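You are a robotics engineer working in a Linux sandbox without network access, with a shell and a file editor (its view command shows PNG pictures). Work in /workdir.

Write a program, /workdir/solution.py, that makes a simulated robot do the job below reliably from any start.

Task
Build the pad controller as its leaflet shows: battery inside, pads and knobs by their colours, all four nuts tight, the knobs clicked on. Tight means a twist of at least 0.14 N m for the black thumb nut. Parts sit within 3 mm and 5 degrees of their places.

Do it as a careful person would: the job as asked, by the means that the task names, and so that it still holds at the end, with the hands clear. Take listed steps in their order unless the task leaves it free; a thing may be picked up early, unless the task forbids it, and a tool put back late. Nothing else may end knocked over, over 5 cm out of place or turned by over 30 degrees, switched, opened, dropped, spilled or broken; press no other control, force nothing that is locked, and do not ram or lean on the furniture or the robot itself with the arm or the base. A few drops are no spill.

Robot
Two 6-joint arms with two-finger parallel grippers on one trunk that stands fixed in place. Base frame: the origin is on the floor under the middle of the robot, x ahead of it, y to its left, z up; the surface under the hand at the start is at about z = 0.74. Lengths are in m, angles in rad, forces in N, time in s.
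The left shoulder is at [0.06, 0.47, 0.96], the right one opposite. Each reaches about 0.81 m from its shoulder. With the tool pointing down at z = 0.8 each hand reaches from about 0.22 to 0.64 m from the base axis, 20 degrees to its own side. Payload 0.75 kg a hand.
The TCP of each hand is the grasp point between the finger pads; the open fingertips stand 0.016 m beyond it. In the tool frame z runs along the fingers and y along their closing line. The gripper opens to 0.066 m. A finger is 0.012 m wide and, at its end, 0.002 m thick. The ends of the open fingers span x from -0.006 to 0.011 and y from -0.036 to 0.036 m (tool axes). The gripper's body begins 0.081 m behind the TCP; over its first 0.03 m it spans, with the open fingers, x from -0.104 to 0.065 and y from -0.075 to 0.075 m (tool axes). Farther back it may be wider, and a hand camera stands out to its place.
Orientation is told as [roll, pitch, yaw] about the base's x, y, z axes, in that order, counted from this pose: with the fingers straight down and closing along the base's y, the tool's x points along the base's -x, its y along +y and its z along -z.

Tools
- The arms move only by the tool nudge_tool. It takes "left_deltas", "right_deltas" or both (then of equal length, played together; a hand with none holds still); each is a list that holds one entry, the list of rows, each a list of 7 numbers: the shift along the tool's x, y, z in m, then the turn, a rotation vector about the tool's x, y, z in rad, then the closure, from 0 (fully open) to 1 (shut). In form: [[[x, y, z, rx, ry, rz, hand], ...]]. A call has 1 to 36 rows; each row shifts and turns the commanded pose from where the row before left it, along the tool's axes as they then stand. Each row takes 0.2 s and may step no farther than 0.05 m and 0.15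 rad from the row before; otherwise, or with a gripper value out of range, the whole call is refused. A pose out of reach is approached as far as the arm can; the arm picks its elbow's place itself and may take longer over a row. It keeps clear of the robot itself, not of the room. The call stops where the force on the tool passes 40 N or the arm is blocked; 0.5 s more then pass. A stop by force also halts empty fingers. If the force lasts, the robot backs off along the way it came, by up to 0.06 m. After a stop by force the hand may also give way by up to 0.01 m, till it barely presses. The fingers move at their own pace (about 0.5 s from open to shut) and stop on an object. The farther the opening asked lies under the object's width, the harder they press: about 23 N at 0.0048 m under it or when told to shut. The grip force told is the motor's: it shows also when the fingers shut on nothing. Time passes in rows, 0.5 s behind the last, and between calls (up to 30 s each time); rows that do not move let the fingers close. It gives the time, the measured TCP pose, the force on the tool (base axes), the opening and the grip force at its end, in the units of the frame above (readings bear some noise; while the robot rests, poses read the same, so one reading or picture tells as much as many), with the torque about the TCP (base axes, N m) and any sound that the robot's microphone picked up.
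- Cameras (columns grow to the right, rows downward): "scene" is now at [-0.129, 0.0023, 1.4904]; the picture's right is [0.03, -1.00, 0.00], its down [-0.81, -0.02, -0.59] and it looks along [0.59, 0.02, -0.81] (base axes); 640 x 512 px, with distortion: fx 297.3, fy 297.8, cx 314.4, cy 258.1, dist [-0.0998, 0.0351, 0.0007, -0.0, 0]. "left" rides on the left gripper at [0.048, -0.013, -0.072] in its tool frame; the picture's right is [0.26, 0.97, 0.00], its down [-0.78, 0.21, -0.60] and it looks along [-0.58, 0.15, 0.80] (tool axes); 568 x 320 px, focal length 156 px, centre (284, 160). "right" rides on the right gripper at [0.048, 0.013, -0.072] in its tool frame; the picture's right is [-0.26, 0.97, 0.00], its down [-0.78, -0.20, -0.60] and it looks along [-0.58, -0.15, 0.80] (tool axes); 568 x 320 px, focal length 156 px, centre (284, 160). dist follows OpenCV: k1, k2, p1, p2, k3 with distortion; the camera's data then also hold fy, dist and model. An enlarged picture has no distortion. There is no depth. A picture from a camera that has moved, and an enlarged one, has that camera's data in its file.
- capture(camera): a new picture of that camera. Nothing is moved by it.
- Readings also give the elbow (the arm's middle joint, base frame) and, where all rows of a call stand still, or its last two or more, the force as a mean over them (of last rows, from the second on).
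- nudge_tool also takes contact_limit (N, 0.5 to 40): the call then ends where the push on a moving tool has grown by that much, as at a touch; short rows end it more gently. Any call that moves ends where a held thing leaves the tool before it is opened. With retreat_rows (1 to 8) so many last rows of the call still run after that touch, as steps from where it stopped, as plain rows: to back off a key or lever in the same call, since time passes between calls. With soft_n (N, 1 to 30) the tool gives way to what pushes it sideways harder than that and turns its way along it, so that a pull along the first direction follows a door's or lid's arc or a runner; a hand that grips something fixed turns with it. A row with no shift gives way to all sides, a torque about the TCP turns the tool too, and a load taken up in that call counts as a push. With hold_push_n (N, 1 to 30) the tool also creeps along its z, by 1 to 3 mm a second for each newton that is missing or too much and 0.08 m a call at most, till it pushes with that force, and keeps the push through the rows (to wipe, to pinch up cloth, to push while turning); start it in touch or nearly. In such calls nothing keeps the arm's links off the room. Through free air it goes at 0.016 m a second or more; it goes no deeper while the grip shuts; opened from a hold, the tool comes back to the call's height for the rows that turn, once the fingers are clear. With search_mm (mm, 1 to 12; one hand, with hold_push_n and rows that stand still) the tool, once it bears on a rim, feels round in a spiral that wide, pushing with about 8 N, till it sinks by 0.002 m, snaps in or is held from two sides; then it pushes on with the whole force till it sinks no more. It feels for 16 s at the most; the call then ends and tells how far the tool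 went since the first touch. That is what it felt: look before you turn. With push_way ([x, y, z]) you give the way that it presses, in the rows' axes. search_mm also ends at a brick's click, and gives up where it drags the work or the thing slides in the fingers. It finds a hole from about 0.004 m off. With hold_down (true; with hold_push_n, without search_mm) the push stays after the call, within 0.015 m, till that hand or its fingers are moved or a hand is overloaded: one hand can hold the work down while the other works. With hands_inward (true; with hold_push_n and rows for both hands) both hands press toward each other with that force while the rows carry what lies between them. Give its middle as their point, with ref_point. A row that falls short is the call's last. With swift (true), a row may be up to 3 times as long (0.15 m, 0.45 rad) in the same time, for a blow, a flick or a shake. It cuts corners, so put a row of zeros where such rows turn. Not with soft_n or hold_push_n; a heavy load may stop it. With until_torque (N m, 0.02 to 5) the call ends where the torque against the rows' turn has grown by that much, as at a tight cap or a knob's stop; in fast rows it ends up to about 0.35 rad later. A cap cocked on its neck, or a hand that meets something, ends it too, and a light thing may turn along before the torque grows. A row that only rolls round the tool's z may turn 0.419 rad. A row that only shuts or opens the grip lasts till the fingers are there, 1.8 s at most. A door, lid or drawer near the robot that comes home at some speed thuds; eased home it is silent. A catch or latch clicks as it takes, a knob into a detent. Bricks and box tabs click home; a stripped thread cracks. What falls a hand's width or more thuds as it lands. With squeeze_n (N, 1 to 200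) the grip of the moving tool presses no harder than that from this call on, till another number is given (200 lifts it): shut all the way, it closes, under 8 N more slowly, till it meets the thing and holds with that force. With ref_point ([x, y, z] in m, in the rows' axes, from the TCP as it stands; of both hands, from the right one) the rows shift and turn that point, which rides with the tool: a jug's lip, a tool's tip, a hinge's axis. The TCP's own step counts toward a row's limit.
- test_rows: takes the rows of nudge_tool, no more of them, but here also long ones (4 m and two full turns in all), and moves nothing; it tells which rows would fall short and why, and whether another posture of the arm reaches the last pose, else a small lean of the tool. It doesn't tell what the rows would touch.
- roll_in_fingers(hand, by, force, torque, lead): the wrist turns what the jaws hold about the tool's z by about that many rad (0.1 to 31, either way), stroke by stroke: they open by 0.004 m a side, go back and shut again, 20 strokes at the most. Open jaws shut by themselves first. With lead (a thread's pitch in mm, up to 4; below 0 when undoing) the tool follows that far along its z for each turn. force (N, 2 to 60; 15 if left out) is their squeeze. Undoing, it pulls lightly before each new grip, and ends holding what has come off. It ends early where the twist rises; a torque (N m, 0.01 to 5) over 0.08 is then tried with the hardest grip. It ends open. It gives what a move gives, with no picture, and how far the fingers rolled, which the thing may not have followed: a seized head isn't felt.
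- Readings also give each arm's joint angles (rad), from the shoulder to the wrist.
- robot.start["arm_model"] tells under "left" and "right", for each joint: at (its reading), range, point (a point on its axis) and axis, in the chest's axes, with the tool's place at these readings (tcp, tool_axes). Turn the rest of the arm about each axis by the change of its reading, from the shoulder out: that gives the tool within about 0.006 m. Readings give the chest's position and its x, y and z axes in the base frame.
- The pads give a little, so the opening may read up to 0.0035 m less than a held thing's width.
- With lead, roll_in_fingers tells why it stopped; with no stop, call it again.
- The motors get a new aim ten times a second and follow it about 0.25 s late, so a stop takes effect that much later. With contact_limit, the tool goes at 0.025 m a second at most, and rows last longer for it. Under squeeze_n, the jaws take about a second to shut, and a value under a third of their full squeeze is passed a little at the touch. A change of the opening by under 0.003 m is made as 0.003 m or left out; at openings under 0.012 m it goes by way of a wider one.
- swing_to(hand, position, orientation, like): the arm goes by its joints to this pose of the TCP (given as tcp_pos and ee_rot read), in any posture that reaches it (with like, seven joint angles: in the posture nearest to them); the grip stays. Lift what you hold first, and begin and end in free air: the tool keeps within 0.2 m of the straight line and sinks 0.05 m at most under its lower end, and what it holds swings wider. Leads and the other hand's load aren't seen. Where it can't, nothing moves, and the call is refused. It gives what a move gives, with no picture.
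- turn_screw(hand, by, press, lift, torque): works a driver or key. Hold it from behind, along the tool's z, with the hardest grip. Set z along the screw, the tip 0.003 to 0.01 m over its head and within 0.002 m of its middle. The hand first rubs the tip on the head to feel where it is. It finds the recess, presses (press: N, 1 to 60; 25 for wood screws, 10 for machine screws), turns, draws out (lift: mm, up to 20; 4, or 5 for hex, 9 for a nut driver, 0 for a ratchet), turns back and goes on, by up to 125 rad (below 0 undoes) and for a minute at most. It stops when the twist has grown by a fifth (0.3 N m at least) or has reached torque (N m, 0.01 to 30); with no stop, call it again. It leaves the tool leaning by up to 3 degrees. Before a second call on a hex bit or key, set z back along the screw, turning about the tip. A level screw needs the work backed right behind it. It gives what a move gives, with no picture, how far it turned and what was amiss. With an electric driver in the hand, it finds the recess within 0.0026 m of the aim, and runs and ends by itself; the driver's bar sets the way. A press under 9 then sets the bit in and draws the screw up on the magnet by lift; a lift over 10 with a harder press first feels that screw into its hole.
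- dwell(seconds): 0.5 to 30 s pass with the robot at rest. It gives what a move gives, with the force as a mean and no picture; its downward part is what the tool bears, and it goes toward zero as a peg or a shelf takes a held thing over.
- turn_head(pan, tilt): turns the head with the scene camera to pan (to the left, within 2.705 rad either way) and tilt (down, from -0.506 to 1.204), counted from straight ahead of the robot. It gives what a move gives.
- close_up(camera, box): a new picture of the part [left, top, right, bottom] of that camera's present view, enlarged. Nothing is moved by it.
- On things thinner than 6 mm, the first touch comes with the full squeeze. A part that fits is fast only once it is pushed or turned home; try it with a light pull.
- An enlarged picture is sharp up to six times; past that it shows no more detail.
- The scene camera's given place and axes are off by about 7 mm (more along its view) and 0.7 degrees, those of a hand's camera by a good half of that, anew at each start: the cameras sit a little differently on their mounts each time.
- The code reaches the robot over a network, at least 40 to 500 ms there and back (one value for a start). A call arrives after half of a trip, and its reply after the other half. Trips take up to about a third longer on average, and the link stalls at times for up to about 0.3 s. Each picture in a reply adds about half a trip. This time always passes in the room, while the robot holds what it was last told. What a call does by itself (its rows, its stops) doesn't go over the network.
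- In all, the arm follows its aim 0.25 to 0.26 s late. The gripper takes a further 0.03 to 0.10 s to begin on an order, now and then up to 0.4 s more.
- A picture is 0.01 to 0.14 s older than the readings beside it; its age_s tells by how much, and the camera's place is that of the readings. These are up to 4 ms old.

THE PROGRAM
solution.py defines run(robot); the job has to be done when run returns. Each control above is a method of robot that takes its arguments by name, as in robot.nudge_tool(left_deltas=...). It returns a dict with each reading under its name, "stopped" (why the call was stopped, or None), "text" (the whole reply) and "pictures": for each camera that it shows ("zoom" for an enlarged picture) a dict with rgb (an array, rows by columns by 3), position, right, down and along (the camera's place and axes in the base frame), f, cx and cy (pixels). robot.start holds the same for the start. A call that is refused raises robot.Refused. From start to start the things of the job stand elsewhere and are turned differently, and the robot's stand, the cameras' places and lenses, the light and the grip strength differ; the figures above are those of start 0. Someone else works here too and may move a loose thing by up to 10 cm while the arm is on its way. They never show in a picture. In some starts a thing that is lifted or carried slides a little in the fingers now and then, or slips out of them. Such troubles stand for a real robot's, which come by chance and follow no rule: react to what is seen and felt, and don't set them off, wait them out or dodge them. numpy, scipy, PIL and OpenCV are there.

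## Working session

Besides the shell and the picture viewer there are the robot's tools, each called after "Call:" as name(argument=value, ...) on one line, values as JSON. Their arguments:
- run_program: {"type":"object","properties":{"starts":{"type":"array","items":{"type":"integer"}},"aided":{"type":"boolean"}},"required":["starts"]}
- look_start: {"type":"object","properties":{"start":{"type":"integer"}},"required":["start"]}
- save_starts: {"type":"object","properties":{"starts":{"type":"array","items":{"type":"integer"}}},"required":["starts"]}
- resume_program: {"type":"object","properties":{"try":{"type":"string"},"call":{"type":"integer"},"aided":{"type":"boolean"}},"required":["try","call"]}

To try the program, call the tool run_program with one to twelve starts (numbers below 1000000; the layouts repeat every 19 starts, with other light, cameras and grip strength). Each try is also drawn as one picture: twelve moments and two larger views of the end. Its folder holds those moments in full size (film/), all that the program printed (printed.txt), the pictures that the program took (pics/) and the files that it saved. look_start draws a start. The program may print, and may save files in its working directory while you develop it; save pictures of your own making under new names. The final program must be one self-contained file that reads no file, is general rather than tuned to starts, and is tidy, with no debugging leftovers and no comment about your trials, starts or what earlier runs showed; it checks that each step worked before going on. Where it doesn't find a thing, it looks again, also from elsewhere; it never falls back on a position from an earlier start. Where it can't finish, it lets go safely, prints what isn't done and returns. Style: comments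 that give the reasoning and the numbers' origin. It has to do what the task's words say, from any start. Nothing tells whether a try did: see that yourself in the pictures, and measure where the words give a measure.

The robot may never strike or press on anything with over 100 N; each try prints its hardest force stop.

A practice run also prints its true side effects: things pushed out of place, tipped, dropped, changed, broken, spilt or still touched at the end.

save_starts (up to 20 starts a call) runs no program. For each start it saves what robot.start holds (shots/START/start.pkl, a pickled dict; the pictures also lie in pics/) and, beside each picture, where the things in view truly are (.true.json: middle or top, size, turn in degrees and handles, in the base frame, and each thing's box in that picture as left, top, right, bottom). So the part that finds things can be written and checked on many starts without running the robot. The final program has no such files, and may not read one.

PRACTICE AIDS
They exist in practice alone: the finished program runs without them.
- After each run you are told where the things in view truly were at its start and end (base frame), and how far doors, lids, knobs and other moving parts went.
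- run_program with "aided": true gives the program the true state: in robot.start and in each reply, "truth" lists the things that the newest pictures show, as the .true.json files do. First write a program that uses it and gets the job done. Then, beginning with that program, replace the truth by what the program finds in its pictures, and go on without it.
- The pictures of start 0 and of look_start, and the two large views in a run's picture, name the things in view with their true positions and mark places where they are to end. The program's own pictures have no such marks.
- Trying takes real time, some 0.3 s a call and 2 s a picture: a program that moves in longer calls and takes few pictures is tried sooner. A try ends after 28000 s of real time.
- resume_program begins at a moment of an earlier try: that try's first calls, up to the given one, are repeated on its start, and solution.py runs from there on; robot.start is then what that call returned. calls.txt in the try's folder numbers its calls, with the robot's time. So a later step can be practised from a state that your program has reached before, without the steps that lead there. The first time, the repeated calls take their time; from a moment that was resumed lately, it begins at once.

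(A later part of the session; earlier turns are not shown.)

Call:
run_program(starts=[218,219,220,221,222,223,224,225,229,231,232,236], aided=false)

```text
start 218: the program ran to its end; ended at 1711 s after 1505 calls; force stops 0; side effects: none; picture: runs/045_start218/film.png
truly, at the start (base frame, m): pad controller case middle [0.597, 0.053, 0.765], turned 77.0 degrees; block battery middle [0.396, 0.095, 0.748], turned 79.0 degrees; green circuit board middle [0.511, 0.376, 0.768], turned 84.0 degrees; red drum pad middle [0.381, 0.167, 0.747], turned -96.0 degrees; yellow drum pad middle [0.332, 0.115, 0.747], turned -110.0 degrees; green drum pad middle [0.333, 0.372, 0.747], turned 89.0 degrees; blue drum pad middle [0.438, 0.297, 0.747], turned -68.0 degrees; blue drum pad middle [0.418, 0.231, 0.747], turned -69.0 degrees; red drum pad middle [0.355, 0.259, 0.747], turned -108.0 degrees; green drum pad middle [0.508, 0.233, 0.747], turned -113.0 degrees; white face plate middle [0.621, -0.221, 0.759], turned -72.0 degrees; black thumb nut middle [0.463, -0.02, 0.747], turned 145.0 degrees; black thumb nut middle [0.441, 0.037, 0.747], turned 64.0 degrees; black thumb nut middle [0.39, -0.044, 0.747], turned 108.0 degrees; black thumb nut middle [0.467, -0.188, 0.747], turned -4.0 degrees; small orange knob middle [0.441, 0.126, 0.748], turned -47.0 degrees
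truly, at the end (base frame, m): pad controller case middle [0.375, -0.056, 0.765], turned 92.0 degrees; block battery middle [0.375, -0.055, 0.756], turned 92.0 degrees; green circuit board middle [0.374, -0.056, 0.779], turned 92.0 degrees; red drum pad middle [0.374, -0.109, 0.777], turned 93.0 degrees; yellow drum pad middle [0.373, -0.073, 0.777], turned -87.0 degrees; green drum pad middle [0.414, 0.0, 0.777], turned -180.0 degrees; blue drum pad middle [0.37, -0.002, 0.777], turned -88.0 degrees; blue drum pad middle [0.418, -0.108, 0.777], turned 2.0 degrees; red drum pad middle [0.416, -0.071, 0.777], turned -88.0 degrees; yellow drum pad middle [0.415, -0.036, 0.777], turned -88.0 degrees; green drum pad middle [0.371, -0.037, 0.777], turned -88.0 degrees; white face plate middle [0.374, -0.056, 0.778], turned 92.0 degrees; black thumb nut middle [0.313, 0.028, 0.786], turned -163.0 degrees; black thumb nut middle [0.32, -0.144, 0.786], turned -19.0 degrees; black thumb nut middle [0.436, -0.139, 0.786], turned 81.0 degrees; black thumb nut middle [0.429, 0.033, 0.786], turned -45.0 degrees
Trouble: the right arm stopped in row 20 (right hand): the held thing left the tool.
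The pad controller is built.

start 219: the program ran to its end; ended at 1812 s after 1430 calls; force stops 0; side effects: none; picture: runs/045_start219/film.png
truly, at the start (base frame, m): pad controller case middle [0.54, -0.005, 0.765], turned -90.0 degrees; block battery middle [0.403, 0.014, 0.748], turned 25.0 degrees; green circuit board middle [0.458, 0.227, 0.768], turned -179.0 degrees; red drum pad middle [0.345, 0.186, 0.747], turned -63.0 degrees; yellow drum pad middle [0.355, 0.123, 0.747], turned 61.0 degrees; green drum pad middle [0.291, 0.323, 0.747], turned 44.0 degrees; blue drum pad middle [0.289, 0.129, 0.747], turned -88.0 degrees; red drum pad middle [0.298, 0.266, 0.747], turned 140.0 degrees; yellow drum pad middle [0.363, 0.348, 0.747], turned -48.0 degrees; white face plate middle [0.564, -0.244, 0.759], turned -99.0 degrees; black thumb nut middle [0.364, -0.095, 0.747], turned 5.0 degrees; black thumb nut middle [0.367, -0.054, 0.747], turned 91.0 degrees; black thumb nut middle [0.359, -0.163, 0.747], turned 132.0 degrees; black thumb nut middle [0.392, -0.208, 0.747], turned -51.0 degrees; small orange knob middle [0.335, 0.023, 0.748], turned 71.0 degrees; small black knob middle [0.322, -0.272, 0.748], turned 100.0 degrees
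truly, at the end (base frame, m): pad controller case middle [0.351, -0.028, 0.765], turned -95.0 degrees; block battery middle [0.35, -0.028, 0.755], turned -95.0 degrees; green circuit board middle [0.351, -0.028, 0.779], turned -95.0 degrees; red drum pad middle [0.31, -0.006, 0.777], turned -95.0 degrees; yellow drum pad middle [0.307, -0.042, 0.777], turned -5.0 degrees; green drum pad middle [0.351, -0.046, 0.777], turned 175.0 degrees; blue drum pad middle [0.314, 0.03, 0.777], turned -97.0 degrees; blue drum pad middle [0.348, -0.082, 0.777], turned -5.0 degrees; red drum pad middle [0.358, 0.025, 0.777], turned -95.0 degrees; yellow drum pad middle [0.354, -0.01, 0.777], turned 85.0 degrees; green drum pad middle [0.304, -0.077, 0.777], turned 175.0 degrees; white face plate middle [0.351, -0.028, 0.778], turned -95.0 degrees; black thumb nut middle [0.401, -0.118, 0.786], turned -10.0 degrees; black thumb nut middle [0.285, -0.108, 0.786], turned 89.0 degrees; black thumb nut middle [0.3, 0.063, 0.786], turned 146.0 degrees; black thumb nut middle [0.416, 0.053, 0.786], turned -125.0 degrees
The pad controller is built.

start 220: the program ran to its end; ended at 1577 s after 1416 calls; force stops 0; side effects: none; picture: runs/045_start220/film.png
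truly, at the start (base frame, m): pad controller case middle [0.572, -0.047, 0.765], turned 2.0 degrees; block battery middle [0.419, 0.005, 0.748], turned 72.0 degrees; green circuit board middle [0.514, 0.222, 0.762], turned -77.0 degrees; red drum pad middle [0.477, 0.076, 0.747], turned -90.0 degrees; yellow drum pad middle [0.354, 0.033, 0.747], turned -37.0 degrees; green drum pad middle [0.351, 0.295, 0.747], turned -148.0 degrees; blue drum pad middle [0.538, 0.102, 0.747], turned 23.0 degrees; blue drum pad middle [0.302, 0.248, 0.747], turned -91.0 degrees; red drum pad middle [0.337, 0.165, 0.747], turned -92.0 degrees; yellow drum pad middle [0.39, 0.238, 0.747], turned 120.0 degrees; green drum pad middle [0.345, 0.093, 0.747], turned -110.0 degrees; white face plate middle [0.546, -0.246, 0.759], turned -93.0 degrees; black thumb nut middle [0.384, -0.082, 0.747], turned 2.0 degrees; black thumb nut middle [0.425, -0.108, 0.747], turned 4.0 degrees; black thumb nut middle [0.384, -0.182, 0.747], turned 103.0 degrees; black thumb nut middle [0.33, -0.257, 0.747], turned -135.0 degrees
truly, at the end (base frame, m): pad controller case middle [0.342, 0.024, 0.765], turned 90.0 degrees; block battery middle [0.341, 0.024, 0.755], turned 90.0 degrees; green circuit board middle [0.342, 0.025, 0.779], turned 90.0 degrees; red drum pad middle [0.339, -0.029, 0.777], turned -90.0 degrees; yellow drum pad middle [0.34, 0.007, 0.777], turned -90.0 degrees; green drum pad middle [0.34, 0.043, 0.777], turned 180.0 degrees; blue drum pad middle [0.384, -0.03, 0.777], turned 0.0 degrees; blue drum pad middle [0.339, 0.078, 0.777], turned -90.0 degrees; red drum pad middle [0.383, 0.006, 0.777], turned -180.0 degrees; yellow drum pad middle [0.384, 0.042, 0.777],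 turned 89.0 degrees; green drum pad middle [0.384, 0.078, 0.777], turned -90.0 degrees; white face plate middle [0.341, 0.025, 0.778], turned 90.0 degrees; black thumb nut middle [0.283, 0.11, 0.786], turned -58.0 degrees; black thumb nut middle [0.399, 0.11, 0.786], turned -72.0 degrees; black thumb nut middle [0.4, -0.062, 0.786], turned 86.0 degrees; black thumb nut middle [0.284, -0.062, 0.786], turned -124.0 degrees
The pad controller is built.

start 221: the program ran to its end; ended at 1936 s after 1598 calls; force stops 0; side effects: none; picture: runs/045_start221/film.png
truly, at the start (base frame, m): pad controller case middle [0.552, -0.002, 0.765], turned -90.0 degrees; block battery middle [0.357, 0.074, 0.748], turned -161.0 degrees; green circuit board middle [0.374, 0.375, 0.762], turned 87.0 degrees; red drum pad middle [0.462, 0.187, 0.747], turned 165.0 degrees; yellow drum pad middle [0.334, 0.242, 0.747], turned 81.0 degrees; blue drum pad middle [0.444, 0.235, 0.747], turned -84.0 degrees; blue drum pad middle [0.371, 0.187, 0.747], turned -163.0 degrees; red drum pad middle [0.315, 0.178, 0.747], turned 82.0 degrees; green drum pad middle [0.433, 0.05, 0.747], turned 21.0 degrees; white face plate middle [0.575, -0.258, 0.759], turned -95.0 degrees; black thumb nut middle [0.345, -0.123, 0.747], turned -49.0 degrees; black thumb nut middle [0.357, -0.019, 0.747], turned 73.0 degrees; black thumb nut middle [0.443, -0.161, 0.747], turned -22.0 degrees; black thumb nut middle [0.397, -0.239, 0.747], turned -83.0 degrees; small orange knob middle [0.431, -0.03, 0.748], turned -65.0 degrees; small black knob middle [0.361, -0.335, 0.748], turned -145.0 degrees
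truly, at the end (base frame, m): pad controller case middle [0.37, -0.007, 0.765], turned 173.0 degrees; block battery middle [0.369, -0.006, 0.755], turned 173.0 degrees; green circuit board middle [0.37, -0.007, 0.779], turned 174.0 degrees; red drum pad middle [0.393, 0.032, 0.777], turned 174.0 degrees; yellow drum pad middle [0.387, -0.011, 0.777], turned -7.0 degrees; green drum pad middle [0.322, 0.041, 0.777], turned 84.0 degrees; blue drum pad middle [0.428, 0.028, 0.777], turned -96.0 degrees; blue drum pad middle [0.316, -0.003, 0.777], turned 173.0 degrees; red drum pad middle [0.423, -0.015, 0.777], turned -6.0 degrees; yellow drum pad middle [0.357, 0.037, 0.777], turned -7.0 degrees; green drum pad middle [0.352, -0.007, 0.777], turned -6.0 degrees; white face plate middle [0.37, -0.008, 0.778], turned 173.0 degrees; black thumb nut middle [0.291, 0.06, 0.786], turned -72.0 degrees; black thumb nut middle [0.462, 0.04, 0.786], turned 94.0 degrees; black thumb nut middle [0.278, -0.055, 0.786], turned -11.0 degrees; black thumb nut middle [0.449, -0.075, 0.786], turned -123.0 degrees
Trouble: the nut is not at its place.
The pad controller is built.

start 222: the program ran to its end; ended at 1484 s after 1362 calls; force stops 0; side effects: none; picture: runs/045_start222/film.png
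truly, at the start (base frame, m): pad controller case middle [0.583, 0.032, 0.765], turned 90.0 degrees; block battery middle [0.397, 0.059, 0.748], turned -142.0 degrees; green circuit board middle [0.636, 0.282, 0.769], turned -142.0 degrees; red drum pad middle [0.386, 0.158, 0.747], turned -104.0 degrees; yellow drum pad middle [0.335, -0.01, 0.747], turned -72.0 degrees; green drum pad middle [0.335, 0.327, 0.747], turned -107.0 degrees; blue drum pad middle [0.396, 0.209, 0.747], turned 159.0 degrees; blue drum pad middle [0.336, 0.154, 0.747], turned -5.0 degrees; red drum pad middle [0.333, 0.226, 0.747], turned -23.0 degrees; yellow drum pad middle [0.449, 0.289, 0.747], turned -109.0 degrees; green drum pad middle [0.402, -0.004, 0.747], turned -151.0 degrees; white face plate middle [0.602, -0.278, 0.759], turned -95.0 degrees; black thumb nut middle [0.472, -0.028, 0.747], turned 166.0 degrees; black thumb nut middle [0.392, -0.125, 0.747], turned -151.0 degrees; black thumb nut middle [0.297, -0.096, 0.747], turned -167.0 degrees; black thumb nut middle [0.482, -0.252, 0.747], turned -28.0 degrees
truly, at the end (base frame, m): pad controller case middle [0.341, 0.012, 0.765], turned 92.0 degrees; block battery middle [0.342, 0.012, 0.756], turned 92.0 degrees; green circuit board middle [0.341, 0.013, 0.779], turned 92.0 degrees; red drum pad middle [0.341, -0.041, 0.777], turned -89.0 degrees; yellow drum pad middle [0.34, -0.006, 0.777], turned -88.0 degrees; green drum pad middle [0.381, 0.068, 0.777], turned -88.0 degrees; blue drum pad middle [0.338, 0.067, 0.777], turned -178.0 degrees; blue drum pad middle [0.385, -0.04, 0.777], turned 91.0 degrees; red drum pad middle [0.384, -0.004, 0.777], turned -89.0 degrees; yellow drum pad middle [0.383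, 0.032, 0.777], turned -179.0 degrees; green drum pad middle [0.339, 0.031, 0.777], turned -88.0 degrees; white face plate middle [0.341, 0.013, 0.778], turned 92.0 degrees; black thumb nut middle [0.396, 0.1, 0.786], turned -87.0 degrees; black thumb nut middle [0.28, 0.096, 0.786], turned -161.0 degrees; black thumb nut middle [0.401, -0.072, 0.786], turned 135.0 degrees; black thumb nut middle [0.285, -0.076, 0.786], turned -27.0 degrees
The pad controller is built.

start 223: the program ran to its end; ended at 1800 s after 1419 calls; force stops 0; side effects: none; picture: runs/045_start223/film.png
truly, at the start (base frame, m): pad controller case middle [0.572, 0.012, 0.765], turned -90.0 degrees; block battery middle [0.432, -0.003, 0.748], turned 102.0 degrees; green circuit board middle [0.568, 0.338, 0.761], turned 20.0 degrees; red drum pad middle [0.423, 0.163, 0.747], turned 10.0 degrees; yellow drum pad middle [0.319, 0.153, 0.747], turned -126.0 degrees; green drum pad middle [0.281, 0.341, 0.747], turned 79.0 degrees; blue drum pad middle [0.448, 0.117, 0.747], turned 100.0 degrees; blue drum pad middle [0.285, 0.239, 0.747], turned 85.0 degrees; red drum pad middle [0.356, 0.226, 0.747], turned -116.0 degrees; yellow drum pad middle [0.372, 0.314, 0.747], turned -92.0 degrees; green drum pad middle [0.455, 0.057, 0.747], turned 166.0 degrees; white face plate middle [0.577, -0.26, 0.759], turned -86.0 degrees; black thumb nut middle [0.459, -0.072, 0.747], turned -30.0 degrees; black thumb nut middle [0.414, -0.091, 0.747], turned 39.0 degrees; black thumb nut middle [0.38, -0.194, 0.747], turned 154.0 degrees; black thumb nut middle [0.423, -0.339, 0.747], turned 29.0 degrees
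truly, at the end (base frame, m): pad controller case middle [0.363, 0.007, 0.765], turned -178.0 degrees; block battery middle [0.363, 0.007, 0.756], turned -178.0 degrees; green circuit board middle [0.363, 0.006, 0.779], turned -178.0 degrees; red drum pad middle [0.416, 0.006, 0.777], turned 2.0 degrees; yellow drum pad middle [0.381, 0.005, 0.777], turned -178.0 degrees; green drum pad middle [0.308, 0.047, 0.777], turned -89.0 degrees; blue drum pad middle [0.309, 0.003, 0.777], turned 2.0 degrees; blue drum pad middle [0.415, 0.05, 0.777], turned 1.0 degrees; red drum pad middle [0.379, 0.049, 0.777], turned -88.0 degrees; yellow drum pad middle [0.343, 0.048, 0.777], turned -88.0 degrees; green drum pad middle [0.345, 0.004, 0.777], turned -178.0 degrees; white face plate middle [0.363, 0.006, 0.778], turned -178.0 degrees; black thumb nut middle [0.275, 0.062, 0.786], turned 3.0 degrees; black thumb nut middle [0.447, 0.067, 0.786], turned -50.0 degrees; black thumb nut middle [0.45, -0.049, 0.786], turned 140.0 degrees; black thumb nut middle [0.278, -0.054, 0.786], turned 66.0 degrees
The pad controller is built.

start 224: the program ran to its end; ended at 2106 s after 1457 calls; force stops 0; side effects: none; picture: runs/045_start224/film.png
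truly, at the start (base frame, m): pad controller case middle [0.494, 0.006, 0.765], turned 2.0 degrees; block battery middle [0.347, -0.093, 0.748], turned -98.0 degrees; green circuit board middle [0.517, 0.316, 0.751], turned 64.0 degrees; red drum pad middle [0.445, 0.157, 0.747], turned -168.0 degrees; yellow drum pad middle [0.321, -0.021, 0.747], turned -113.0 degrees; green drum pad middle [0.333, 0.266, 0.747], turned 44.0 degrees; blue drum pad middle [0.373, 0.203, 0.747], turned 177.0 degrees; blue drum pad middle [0.323, 0.112, 0.747], turned -66.0 degrees; red drum pad middle [0.32, 0.198, 0.747], turned -112.0 degrees; yellow drum pad middle [0.388, 0.251, 0.747], turned -90.0 degrees; green drum pad middle [0.32, 0.05, 0.747], turned -134.0 degrees; white face plate middle [0.575, -0.285, 0.759], turned -77.0 degrees; black thumb nut middle [0.505, -0.138, 0.747], turned -96.0 degrees; black thumb nut middle [0.442, -0.104, 0.747], turned -48.0 degrees; black thumb nut middle [0.418, -0.163, 0.747], turned 65.0 degrees; black thumb nut middle [0.317, -0.273, 0.747], turned -96.0 degrees
truly, at the end (base frame, m): pad controller case middle [0.376, -0.02, 0.765], turned 100.0 degrees; block battery middle [0.376, -0.02, 0.756], turned 100.0 degrees; green circuit board middle [0.376, -0.02, 0.779], turned 101.0 degrees; red drum pad middle [0.384, -0.074, 0.777], turned 101.0 degrees; yellow drum pad middle [0.377, -0.039, 0.777], turned -171.0 degrees; green drum pad middle [0.407, 0.04, 0.777], turned -169.0 degrees; blue drum pad middle [0.364, 0.032, 0.777], turned -169.0 degrees; blue drum pad middle [0.427, -0.066, 0.777], turned 11.0 degrees; red drum pad middle [0.421, -0.031, 0.777], turned 100.0 degrees; yellow drum pad middle [0.414, 0.006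, 0.777], turned -169.0 degrees; green drum pad middle [0.37, -0.003, 0.777], turned -79.0 degrees; white face plate middle [0.376, -0.021, 0.778], turned 100.0 degrees; black thumb nut middle [0.418, 0.075, 0.786], turned -132.0 degrees; black thumb nut middle [0.448, -0.094, 0.786], turned -64.0 degrees; black thumb nut middle [0.304, 0.054, 0.786], turned 54.0 degrees; black thumb nut middle [0.334, -0.115, 0.786], turned -115.0 degrees
The pad controller is built.

start 225: the program ran to its end; ended at 2189 s after 1549 calls; force stops 0; side effects: none; picture: runs/045_start225/film.png
truly, at the start (base frame, m): pad controller case middle [0.585, 0.036, 0.765], turned -79.0 degrees; block battery middle [0.375, 0.16, 0.748], turned 118.0 degrees; green circuit board middle [0.556, 0.323, 0.768], turned 139.0 degrees; red drum pad middle [0.46, 0.159, 0.747], turned 157.0 degrees; yellow drum pad middle [0.29, 0.082, 0.747], turned 174.0 degrees; green drum pad middle [0.284, 0.345, 0.747], turned 115.0 degrees; blue drum pad middle [0.388, 0.243, 0.747], turned 141.0 degrees; blue drum pad middle [0.368, 0.093, 0.747], turned -147.0 degrees; red drum pad middle [0.283, 0.203, 0.747], turned -88.0 degrees; yellow drum pad middle [0.318, 0.271, 0.747], turned 121.0 degrees; green drum pad middle [0.458, 0.053, 0.747], turned -156.0 degrees; white face plate middle [0.599, -0.262, 0.759], turned -91.0 degrees; black thumb nut middle [0.419, -0.029, 0.747], turned -4.0 degrees; black thumb nut middle [0.486, -0.207, 0.747], turned -17.0 degrees; black thumb nut middle [0.381, -0.1, 0.747], turned 108.0 degrees; black thumb nut middle [0.409, -0.201, 0.747], turned -63.0 degrees
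truly, at the end (base frame, m): pad controller case middle [0.365, 0.003, 0.765], turned 180.0 degrees; block battery middle [0.364, 0.004, 0.756], turned 179.0 degrees; green circuit board middle [0.366, 0.004, 0.779], turned 179.0 degrees; red drum pad middle [0.42, 0.001, 0.777], turned 179.0 degrees; yellow drum pad middle [0.384, 0.002, 0.777], turned 179.0 degrees; green drum pad middle [0.312, 0.046, 0.777], turned -3.0 degrees; blue drum pad middle [0.42, 0.045, 0.777], turned 87.0 degrees; blue drum pad middle [0.312, 0.002, 0.777], turned 179.0 degrees; red drum pad middle [0.385, 0.045, 0.777], turned -1.0 degrees; yellow drum pad middle [0.348, 0.046, 0.777], turned -91.0 degrees; green drum pad middle [0.348, 0.002, 0.777], turned 179.0 degrees; white face plate middle [0.366, 0.003, 0.778], turned 180.0 degrees; black thumb nut middle [0.452, 0.061, 0.786], turned 100.0 degrees; black thumb nut middle [0.451, -0.055, 0.786], turned -22.0 degrees; black thumb nut middle [0.28, 0.062, 0.786], turned 150.0 degrees; black thumb nut middle [0.279, -0.054, 0.786], turned -67.0 degrees
The pad controller is built.

start 229: the program ran to its end; ended at 1449 s after 1386 calls; force stops 0; side effects: none; picture: runs/045_start229/film.png
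truly, at the start (base frame, m): pad controller case middle [0.589, -0.038, 0.765], turned -95.0 degrees; block battery middle [0.462, -0.118, 0.748], turned 75.0 degrees; green circuit board middle [0.435, 0.248, 0.766], turned 169.0 degrees; red drum pad middle [0.389, 0.105, 0.747], turned 132.0 degrees; yellow drum pad middle [0.298, 0.034, 0.747], turned 142.0 degrees; green drum pad middle [0.297, 0.225, 0.747], turned 1.0 degrees; blue drum pad middle [0.391, 0.201, 0.748], turned -97.0 degrees; blue drum pad middle [0.366, 0.019, 0.747], turned 122.0 degrees; red drum pad middle [0.304, 0.13, 0.747], turned -119.0 degrees; green drum pad middle [0.526, 0.11, 0.747], turned -67.0 degrees; white face plate middle [0.586, -0.281, 0.759], turned -76.0 degrees; black thumb nut middle [0.424, -0.174, 0.747], turned 117.0 degrees; black thumb nut middle [0.392, -0.245, 0.747], turned -66.0 degrees; black thumb nut middle [0.388, -0.102, 0.747], turned -35.0 degrees; black thumb nut middle [0.462, -0.274, 0.747], turned 172.0 degrees; small orange knob middle [0.284, -0.061, 0.748], turned 128.0 degrees
truly, at the end (base frame, m): pad controller case middle [0.341, -0.033, 0.765], turned -91.0 degrees; block battery middle [0.34, -0.034, 0.755], turned -91.0 degrees; green circuit board middle [0.342, -0.033, 0.779], turned -91.0 degrees; red drum pad middle [0.3, -0.015, 0.777], turned 89.0 degrees; yellow drum pad middle [0.3, -0.05, 0.777], turned -1.0 degrees; green drum pad middle [0.343, -0.051, 0.777], turned 89.0 degrees; blue drum pad middle [0.301, 0.021, 0.777], turned -91.0 degrees; blue drum pad middle [0.343, -0.087, 0.777], turned -1.0 degrees; red drum pad middle [0.345, 0.022, 0.777], turned -91.0 degrees; yellow drum pad middle [0.344, -0.015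, 0.777], turned -91.0 degrees; green drum pad middle [0.299, -0.086, 0.777], turned -91.0 degrees; white face plate middle [0.342, -0.033, 0.778], turned -91.0 degrees; black thumb nut middle [0.284, 0.054, 0.786], turned 114.0 degrees; black thumb nut middle [0.282, -0.118, 0.786], turned -86.0 degrees; black thumb nut middle [0.4, 0.052, 0.786], turned -144.0 degrees; black thumb nut middle [0.398, -0.12, 0.786], turned -176.0 degrees
The pad controller is built.

start 231: the program ran to its end; ended at 1837 s after 1571 calls; force stops 0; side effects: none; picture: runs/045_start231/film.png
truly, at the start (base frame, m): pad controller case middle [0.615, 0.136, 0.765], turned -96.0 degrees; block battery middle [0.392, 0.111, 0.748], turned 138.0 degrees; green circuit board middle [0.553, 0.393, 0.768], turned -56.0 degrees; red drum pad middle [0.374, 0.297, 0.747], turned -64.0 degrees; yellow drum pad middle [0.467, 0.144, 0.747], turned -143.0 degrees; green drum pad middle [0.445, 0.442, 0.747], turned -77.0 degrees; blue drum pad middle [0.448, 0.295, 0.747], turned -103.0 degrees; blue drum pad middle [0.387, 0.407, 0.747], turned 117.0 degrees; red drum pad middle [0.395, 0.349, 0.747], turned 33.0 degrees; green drum pad middle [0.409, 0.208, 0.747], turned -65.0 degrees; white face plate middle [0.617, -0.116, 0.759], turned -89.0 degrees; black thumb nut middle [0.489, 0.005, 0.747], turned -5.0 degrees; black thumb nut middle [0.473, 0.074, 0.747], turned 107.0 degrees; black thumb nut middle [0.434, -0.076, 0.747], turned -129.0 degrees; black thumb nut middle [0.475, -0.251, 0.747], turned -31.0 degrees; small orange knob middle [0.386, -0.029, 0.748], turned -133.0 degrees
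truly, at the end (base frame, m): pad controller case middle [0.379, -0.052, 0.765], turned 91.0 degrees; block battery middle [0.378, -0.051, 0.755], turned 91.0 degrees; green circuit board middle [0.379, -0.052, 0.779], turned 91.0 degrees; red drum pad middle [0.378, -0.106, 0.777], turned 1.0 degrees; yellow drum pad middle [0.378, -0.07, 0.777], turned 92.0 degrees; green drum pad middle [0.421, 0.002, 0.777], turned 1.0 degrees; blue drum pad middle [0.422, -0.105, 0.777], turned -89.0 degrees; blue drum pad middle [0.377, 0.002, 0.777], turned -180.0 degrees; red drum pad middle [0.421, -0.069, 0.777], turned 91.0 degrees; yellow drum pad middle [0.421, -0.033, 0.777], turned -89.0 degrees; green drum pad middle [0.377, -0.033, 0.777], turned 1.0 degrees; white face plate middle [0.379, -0.052, 0.778], turned 91.0 degrees; black thumb nut middle [0.438, -0.138, 0.786], turned 13.0 degrees; black thumb nut middle [0.436, 0.034, 0.786], turned 19.0 degrees; black thumb nut middle [0.32, 0.033, 0.786], turned 10.0 degrees; black thumb nut middle [0.322, -0.139, 0.786], turned -165.0 degrees
Trouble: the nut is not where it was.
The pad controller is built.

start 232: the program ran to its end; ended at 2266 s after 1338 calls; force stops 0; side effects: none; picture: runs/045_start232/film.png
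truly, at the start (base frame, m): pad controller case middle [0.64, -0.105, 0.765], turned -90.0 degrees; block battery middle [0.508, -0.144, 0.748], turned 33.0 degrees; green circuit board middle [0.702, 0.161, 0.767], turned 98.0 degrees; red drum pad middle [0.458, -0.007, 0.747], turned -81.0 degrees; yellow drum pad middle [0.503, 0.077, 0.747], turned 22.0 degrees; green drum pad middle [0.404, 0.273, 0.747], turned 88.0 degrees; blue drum pad middle [0.474, 0.137, 0.747], turned -69.0 degrees; blue drum pad middle [0.406, 0.016, 0.747], turned -9.0 degrees; red drum pad middle [0.399, 0.129, 0.747], turned 74.0 degrees; yellow drum pad middle [0.412, 0.206, 0.747], turned 57.0 degrees; green drum pad middle [0.584, 0.074, 0.747], turned -12.0 degrees; white face plate middle [0.631, -0.352, 0.759], turned -90.0 degrees; black thumb nut middle [0.537, -0.071, 0.747], turned 5.0 degrees; black thumb nut middle [0.493, -0.211, 0.747], turned 86.0 degrees; black thumb nut middle [0.463, -0.283, 0.747], turned -149.0 degrees; black thumb nut middle [0.502, -0.337, 0.747], turned 170.0 degrees
truly, at the end (base frame, m): pad controller case middle [0.41, -0.006, 0.765], turned 92.0 degrees; green circuit board middle [0.41, -0.006, 0.779], turned 92.0 degrees; red drum pad middle [0.41, -0.06, 0.777], turned 92.0 degrees; yellow drum pad middle [0.451, 0.013, 0.777], turned 93.0 degrees; green drum pad middle [0.45, 0.049, 0.777], turned -178.0 degrees; blue drum pad middle [0.454, -0.059, 0.777], turned -178.0 degrees; blue drum pad middle [0.407, 0.047, 0.777], turned 2.0 degrees; red drum pad middle [0.453, -0.023, 0.777], turned 91.0 degrees; yellow drum pad middle [0.408, -0.025, 0.777], turned 92.0 degrees; green drum pad middle [0.408, 0.012, 0.777],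 turned -87.0 degrees; white face plate middle [0.41, -0.006, 0.778], turned 92.0 degrees; black thumb nut middle [0.471, -0.09, 0.786], turned 54.0 degrees; black thumb nut middle [0.489, 0.102, 0.747], turned -128.0 degrees; black thumb nut middle [0.349, 0.078, 0.786], turned -158.0 degrees; black thumb nut middle [0.465, 0.082, 0.786], turned 113.0 degrees; small orange knob middle [0.421, -0.16, 0.748], turned 96.0 degrees
Trouble: the yellow pad is not where it was.
Trouble: the nut is not at its place.
Trouble: no nut is to be seen.
Trouble: no nut is to be seen.
Not done: nut, orange knob, black knob, purple knob, black knob, orange knob

start 236: the program ran to its end; ended at 1874 s after 1522 calls; force stops 0; side effects: none; picture: runs/045_start236/film.png
truly, at the start (base frame, m): pad controller case middle [0.615, -0.068, 0.765], turned -75.0 degrees; block battery middle [0.465, -0.092, 0.748], turned 89.0 degrees; green circuit board middle [0.517, 0.274, 0.761], turned 176.0 degrees; red drum pad middle [0.485, 0.132, 0.747], turned 12.0 degrees; yellow drum pad middle [0.384, 0.0, 0.747], turned -91.0 degrees; green drum pad middle [0.372, 0.173, 0.747], turned -108.0 degrees; blue drum pad middle [0.421, 0.051, 0.747], turned -43.0 degrees; blue drum pad middle [0.332, 0.024, 0.747], turned 152.0 degrees; red drum pad middle [0.436, 0.13, 0.747], turned -66.0 degrees; green drum pad middle [0.486, 0.008, 0.747], turned 178.0 degrees; white face plate middle [0.624, -0.311, 0.759], turned -79.0 degrees; black thumb nut middle [0.458, -0.15, 0.747], turned 99.0 degrees; black thumb nut middle [0.408, -0.143, 0.747], turned 99.0 degrees; black thumb nut middle [0.458, -0.201, 0.747], turned -1.0 degrees; black thumb nut middle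 [0.485, -0.37, 0.747], turned 67.0 degrees; small orange knob middle [0.326, -0.175, 0.748], turned -92.0 degrees
truly, at the end (base frame, m): pad controller case middle [0.393, -0.014, 0.765], turned 92.0 degrees; green circuit board middle [0.392, -0.014, 0.779], turned 92.0 degrees; red drum pad middle [0.435, -0.03, 0.777], turned 3.0 degrees; yellow drum pad middle [0.391, -0.032, 0.777], turned 3.0 degrees; green drum pad middle [0.432, 0.042, 0.777], turned -87.0 degrees; blue drum pad middle [0.436, -0.066, 0.777], turned -87.0 degrees; blue drum pad middle [0.389, 0.04, 0.777], turned -178.0 degrees; red drum pad middle [0.392, -0.068, 0.777], turned -178.0 degrees; yellow drum pad middle [0.434, 0.006, 0.777], turned -178.0 degrees; green drum pad middle [0.39, 0.004, 0.777], turned 93.0 degrees; white face plate middle [0.392, -0.014, 0.778], turned 92.0 degrees; black thumb nut middle [0.331, 0.07, 0.786], turned 105.0 degrees; black thumb nut middle [0.447, 0.075, 0.786], turned 23.0 degrees; black thumb nut middle [0.338, -0.102, 0.786], turned -17.0 degrees; black thumb nut middle [0.454, -0.097, 0.786], turned 81.0 degrees; small orange knob middle [0.345, 0.042, 0.788], turned -90.0 degrees
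Trouble: the green pad is not where it was.
Trouble: the right arm stopped in row 1 (right hand): the held thing left the tool.
The pad controller is built.
```

```bash
cd /workdir; mkdir -p keep && cp -r runs/045_start232 keep/ ; for s in 218 221; do python dev/pics.py 045_start$s list $(awk 'END{print $2-25}' runs/045_start$s/calls.txt) 9999; done; echo; python dev/pics.py 045_start232 list 1250 9999
```

```text
1491@1691 367,-73,136 | 1496@1697 366,-72,177 | 1497@1698 366,-72,177 | 1498@1700 366,-72,178 | 1499@1708 366,-72,178
1579@1912 377,-44,156 | 1580@1913 377,-44,156 | 1589@1922 380,-42,134 | 1594@1935 381,-41,178 | 1595@1935 381,-41,178 | 1596@1935 381,-41,178 | 1597@1936 381,-41,178

903@1252 382,39,171 | 904@1253 382,39,171 | 916@1269 385,39,136 | 917@1270 385,39,136 | 925@1277 386,40,134 | 926@1278 386,40,134 | 936@1289 386,41,132 | 937@1290 386,41,132 | 947@1299 387,40,134 | 948@1300 387,40,134 | 957@1317 385,39,134 | 958@1322 385,39,134 | 974@1341 384,40,134 | 975@1342 384,40,134 | 999@1372 390,120,133 | 1000@1373 390,120,133 | 1017@1430 486,-298,96 | 1023@1446 485,-297,76 | 1025@1450 423,6,115 | 1026@1457 423,6,115 | 1044@1514 424,7,102 | 1049@1526 424,7,142 | 1050@1531 424,7,142 | 1052@1534 H | 1053@1543 H | 1054@1544 H | 1055@1578 H | 1056@1584 H | 1057@1584 H | 1059@1587 463,114,142 | 1061@1589 H | 1063@1590 461,115,139 | 1065@1596 H | 1066@1596 H | 1067@1598 H | 1068@1599 H | 1069@1600 H | 1070@1601 H | 1072@1603 H | 1074@1605 448,-115,251 | 1077@1608 445,103,250 | 1080@1610 462,112,141 | 1082@1613 460,117,144 | 1084@1614 492,147,222 | 1087@1625 324,130,224 | 1090@1627 455,111,145 | 1093@1630 478,-148,223 | 1097@1637 458,115,138 | 1100@1644 326,-125,227 | 1103@1646 514,332,224 | 1106@1652 315,336,223 | 1109@1658 522,-324,227 | 1112@1660 318,-331,224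 | 1115@1663 462,115,143 | 1119@1673 493,-422,99 | 1125@1681 494,-423,77 | 1127@1683 420,6,121 | 1128@1686 420,6,121 | 1140@1700 422,5,99 | 1145@1707 421,4,139 | 1146@1709 421,4,139 | 1150@1715 507,42,173 | 1151@1716 507,43,173 | 1163@1731 507,44,136 | 1164@1732 507,44,136 | 1172@1740 508,43,138 | 1173@1741 508,43,138 | 1183@1750 506,44,136 | 1184@1751 506,44,136 | 1192@1760 505,44,135 | 1193@1768 505,44,135 | 1207@1807 503,47,131 | 1208@1811 503,47,131 | 1217@1842 504,45,134 | 1218@1845 505,45,134 | 1241@1910 508,118,132 | 1242@1913 508,118,132 | 1259@2016 H | 1261@2021 461,114,137 | 1263@2022 H | 1265@2022 462,115,140 | 1267@2025 H | 1268@2030 H | 1269@2030 H | 1270@2033 H | 1271@2034 H | 1272@2039 H | 1273@2040 H | 1275@2045 448,-114,249 | 1278@2054 445,102,248 | 1282@2064 462,116,138 | 1284@2070 462,115,142 | 1286@2081 492,148,219 | 1289@2093 462,117,139 | 1291@2097 322,130,222 | 1294@2106 479,-146,222 | 1297@2116 463,113,140 | 1300@2121 323,-125,229 | 1303@2131 516,331,223 | 1306@2141 316,337,223 | 1309@2149 523,-324,226 | 1312@2157 588,-499,148 | 1314@2163 322,-329,222 | 1318@2174 461,114,140 | 1321@2183 412,-80,189 | 1324@2191 462,115,142 | 1328@2207 H | 1329@2226 H | 1330@2226 H | 1331@2258 H | 1332@2259 H | 1333@2263 H | 1335@2263 464,117,140 | 1337@2264 463,117,140
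```

```bash
cd /workdir && sed -n 36,330p dev/src/70_bench.py
```

```text
class Bench:
    def __init__(self, robot):
        robot.turn_head(pan=0, tilt=0.88)  # puts the kit in the middle of the picture
        self.head = Camera(robot, 'scene', robot.capture(camera='scene'))
        self.errors = Estimate(np.sqrt(np.diag(spread([6, 6, 12], 0.6))))
        self.slots = leaflet()
        self.case, self.loose = Part(CASE, upright(2, 0, TABLE)), []  # nowhere, till it is seen
        self.case.lost = True
        self.missed = collections.defaultdict(list)  # by kind, where parts went missing
        self.ground = self.clutter = np.zeros(PLAN_SIZE, bool)

    def eye(self, errors):
        return moved(self.head.start_pose, errors)

    def view(self, points, margin=0.0):
        return self.head.view(self.eye(self.errors.value), framed(points, margin))

    @property
    def parts(self):
        return [self.case, *self.loose]

    @property
    def to_do(self):
        return [slot for slot in self.slots if not slot.done]

    @property
    def layers(self):
        """The case and what is in it, as (kind, pose in the case)."""
        return [(CASE, pose())] + [(slot.kind, slot.filled) for slot in self.slots if slot.filled is not None]

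    @property
    def small_parts(self):
        mounted = [Part(kind, self.case.at @ at) for kind, at in self.layers]
        return [part for part in self.loose + mounted if not part.kind.large]

    def missing(self):
        """The kinds of the parts that are neither in the case nor known to lie anywhere."""
        wanted = collections.Counter(slot.kind for slot in self.slots if slot.filled is None)
        return list(wanted - collections.Counter(part.kind.proper for part in self.loose))

    def fill(self, slot, at):
        """Note that a part sits at this pose in the case, or with None that it doesn't.

        The parts have some play, so the case goes by the edges of its topmost large part alone.
        """
        slot.filled, slot.done = at, False
        top = [kind for kind, _ in self.layers if kind.large][-1]
        self.case.shape = Shape(top.shape.spacing)
        for kind, where in self.layers:
            self.case.shape.add(kind.shape, where, kind is top)

    def find_large(self, plan, kind, places=()):
        """Look at the given places, then wherever the plan shows something like the part."""
        shape, (top, offset) = kind.shape, (kind, pose())
        if kind is CASE:
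            shape, (top, offset) = self.case.shape, [layer for layer in self.layers if layer[0].large][-1]
        guesses = plan.large_guesses(top, TABLE + offset[2, 3] if kind is CASE else STAND_TOP)
        for guess in itertools.chain(places, (guess @ inverse(offset) for guess in guesses)):
            tilt = 0.3 if kind is CASE else 6
            ray = np.append(unit(apply(inverse(guess), plan.eye)), np.zeros(3))
            doubt = (self.errors.doubt(self.eye, guess) + spread([3, 3, 0.5], [tilt, tilt, 3])
                     + np.outer(ray, ray) * (0.002 if kind is CASE else 0.02) ** 2)
            view = self.view(apply(guess, kind.corners), 0.012)
            at = fit(view, shape, guess, doubt, budget=5000).at
            found = fit(view, shape, plan.gold_end_first(at) if top is CASE else at, spread(1.5, 0.7))
            if found.support > 0.62:
                return found
        return None

    def level_head(self, plan):
        """The case and the plate on its stand lie level at known heights: that sets the camera right."""
        for kind, z in ((CASE, TABLE), (PLATE, STAND_TOP)):
            found = self.find_large(plan, kind)
            if found:
                self.errors.learn(self.eye, upright(*found.at[:2, 3], z, yaw_of(found.at)), found,
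                                  spread([100, 100, 0.3], [0.05, 0.05, 30]))
        for view in plan.views:
            view.at = self.eye(self.errors.value)
        return Plan(plan.views)

    def survey(self):
        plan = Plan([self.view(level(rectangle(0.64, 0.42, 0.52, y), TABLE)) for y in (0.36, -0.36, 0)])
        first = not self.ground.any()
        if first:
            plan = self.level_head(plan)
        for part in self.loose:
            if part.lost:
                self.missed[part.kind.proper].insert(0, part.middle)
        before, self.loose = [part for part in self.loose if not part.lost], []
        for kind in (kind for kind in self.missing() if kind.large):
            found = self.find_large(plan, kind, [part.at for part in before if part.kind is kind])
            if found:
                self.loose.append(Part(kind, found.at))
                self.find_case_under(self.loose[-1])
        if self.case.lost or not any(map(self.is_on_case, self.loose)):
            found = self.find_large(plan, CASE, [self.case.at] if self.case.at[0, 3] < 1 else [])
            self.case.lost = not found
            if not found:
                self.loose = before
                return
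            self.case.at = found.at
        for part in plan.small_parts([kind for kind in self.missing() if not kind.large], self.parts):
            stayed = any(old.kind is part.kind and norm(old.middle - part.middle) < 6 * MM for old in before)
            if not stayed and any(norm(spot - part.middle) < 6 * MM for spot in self.missed[part.kind]):
                continue  # a hand has found nothing of use there, so this is left to a closer search
            if not first and not stayed and part.kind in self.missing():  # it may have fallen any way up
                part = self.identify(self.view([part.middle], 0.025), self.covers(), part.kind, part.middle) or part
            self.note(part)
        for part in before:  # what is hidden from the head is taken to be where it was last seen
            self.note(part)
        self.map_ground(plan)
        self.inspect()

    def find_case_under(self, sheet):
        """A sheet lies level at about its seat's height only with the studs through it, so it shows where they are."""
        under = sheet.at @ inverse(next(slot.at for slot in self.slots if slot.kind is sheet.kind))
        square = tilt_of(under) < 4 * DEG and abs(wrap(yaw_of(under) - yaw_of(self.case.at))) < 20 * DEG
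        if square and -4 * MM < under[2, 3] - TABLE < 9 * MM and self.is_on_case(sheet):
            self.case.at, self.case.lost = upright(*under[:2, 3], TABLE, yaw_of(under)), False

    def note(self, part):
        if part.kind.proper in self.missing() and self.is_new(part):
            self.loose.append(part)

    def is_new(self, part):
        """What seems to lie on top of a part of its own colour is that part."""
        return all(norm((part.middle - other.middle) * [1, 1, other.kind.colour != part.kind.colour]) > 12 * MM
                   for other in self.small_parts)

    def is_on_case(self, part):
        beyond = np.abs(apply(inverse(self.case.at), part.middle)[:2]) - CASE.size[:2] / 2
        return beyond.max() < part.kind.size[1] / 2 - 7 * MM

    def covers(self):
        return [(part.shape, part.at, MM) for part in self.parts]

    def inspect(self):
        """A part that the head misses in the case counts as loose there, so that a hand will have a look."""
        slots = [slot for slot in self.slots if slot.filled is not None and not slot.kind.large]
        view = self.view(self.case.corners) if slots else None
        for slot in slots:
            home = self.case.at @ slot.filled
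            covers = [(kind.shape, self.case.at @ at, MM) for kind, at in self.layers if at is not slot.filled]
            covers += self.covers()[1:]
            if (Outline(view, slot.kind.shape, home, covers).length > 0.03
                    and fit(view, slot.kind.shape, home, spread(0.8, [0.5, 0.5, 2]), covers).support < 0.55):
                self.fill(slot, None)
                self.note(Part(slot.kind, home))

    def map_ground(self, plan):
        """Sort the bench into ground, which is free but for the kit's parts, and other people's things."""
        bare = plan.bare(self.parts)
        top = paint(np.zeros(PLAN_SIZE, np.uint8), PLAN_POINTS[bare], 1) > 0
        sheets = [part for part in self.loose if part.kind.large]
        standing = [part for part in self.parts if part not in sheets]
        ground = np.uint8(bare | plan.blot(standing, 7 * MM))
        self.ground = top & (cv2.morphologyEx(ground, cv2.MORPH_CLOSE, disc(5 * MM)) > 0)
        self.clutter = top & ~self.ground & ~plan.blot(sheets, 4 * MM)

    def heights(self, without, margin):
        """The plan of how high things reach, widened by a margin."""
        floor = TABLE + 0.02 * self.clutter  # stands and piano keys are no higher
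        return cv2.dilate(relief([part for part in self.parts if part is not without], floor), disc(margin))

    def likely_spots(self, view, covers, colour):
        """Where a view shows this colour, a small part's half height over the bench or the case."""
        heights = cv2.morphologyEx(relief([self.case], TABLE), cv2.MORPH_OPEN, disc(4 * MM))  # nothing stays on a pin
        spots = np.dstack([PLAN_POINTS, cv2.dilate(heights, disc(4 * MM)) + 8 * MM])[::3, ::3].reshape(-1, 3)
        eye = view.at[:3, 3]
        spots = spots[view.contains(view.project(spots)) & within_reach(spots)]
        for shape, at, _ in covers:
            spots = spots[~shape.hides(apply(inverse(at), spots), apply(inverse(at), eye))]
        if not len(spots):
            return
        rings = level(np.vstack([circle(9)[::3] * size for size in (0.6, 1.3, 2.2, 5)]), 0) * MM
        tones = tone(view.sample(view.project(spots[:, None] + rings)))
        greyest = np.argsort(norm(tones[:, 0, 1:]))[:1 + len(spots) // 2]
        tones -= np.median(tones[greyest, 0], 0)
        dark = ramp(tones[..., 0], 0, -0.5) * ramp(norm(tones[..., 1:]), 0.35, 0.22)
        match = (dark if colour == 'black' else hue_match(tones, colour, 16)).reshape(-1, 4, 8).mean(2)
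        score = (match[:, 1] > 0.3) * (1 + match @ [0.3, 0.4, 0.3, -0.7])
        known = [part.middle for part in self.small_parts if part.kind.colour == colour]
        for _ in range(60):
            for point in known:
                score[norm(cross(spots - eye, unit(point - eye))) < 13 * MM] = 0
            if not score.any():
                return
            known = [spots[score.argmax()]]
            yield known[0]

    def identify(self, view, covers, kind, spot):
        """The small part that a view shows at a spot, lying any way up and on anything, or None."""
        rough = spot[2] > TABLE + 10 * MM
        tilt, tried, turned = 0.2 + 8 * rough, [], 0.0
        floor = spot[2] - 8 * MM if rough else TABLE
        for shift in (4, 1.5):  # the second round starts all shapes from the first one's best match
            for lying in [kind] + [other for other in TOPPLED if other.proper is kind]:
                doubt = spread([shift, shift, 0.2 + 3 * rough], [tilt, tilt, 8 * (not lying.round)])
                for yaw in np.arange(0, 360 / lying.turns, 30) * DEG:
                    guess = upright(*spot[:2], floor, turned + yaw)
                    tried.append((fit(view, lying.shape, guess, doubt, covers, 2000, min(lying.turns, 4)), lying))
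            found, lying = max(tried, key=lambda pair: pair[0].merit)
            part = Part(lying, found.tempered, found.support)
            spot, turned = part.middle, yaw_of(part.at)
            if found.support < 0.62:
                return None
        return part if found.support > 0.76 and found.length > 0.042 and self.is_new(part) else None
```

```bash
cd /workdir && python dev/pics.py 045_start232 4 400 1025 1026 1044 1049 1055 1059 1061 1063 1080 1084 1097 1286 && cp /tmp/a.png keep/232a.png; ls runs/045_start218/pics | tail -8
```

```text
974_zoom.json
974_zoom.png
980_zoom.json
980_zoom.png
983_zoom.json
983_zoom.png
984_zoom.json
984_zoom.png
```

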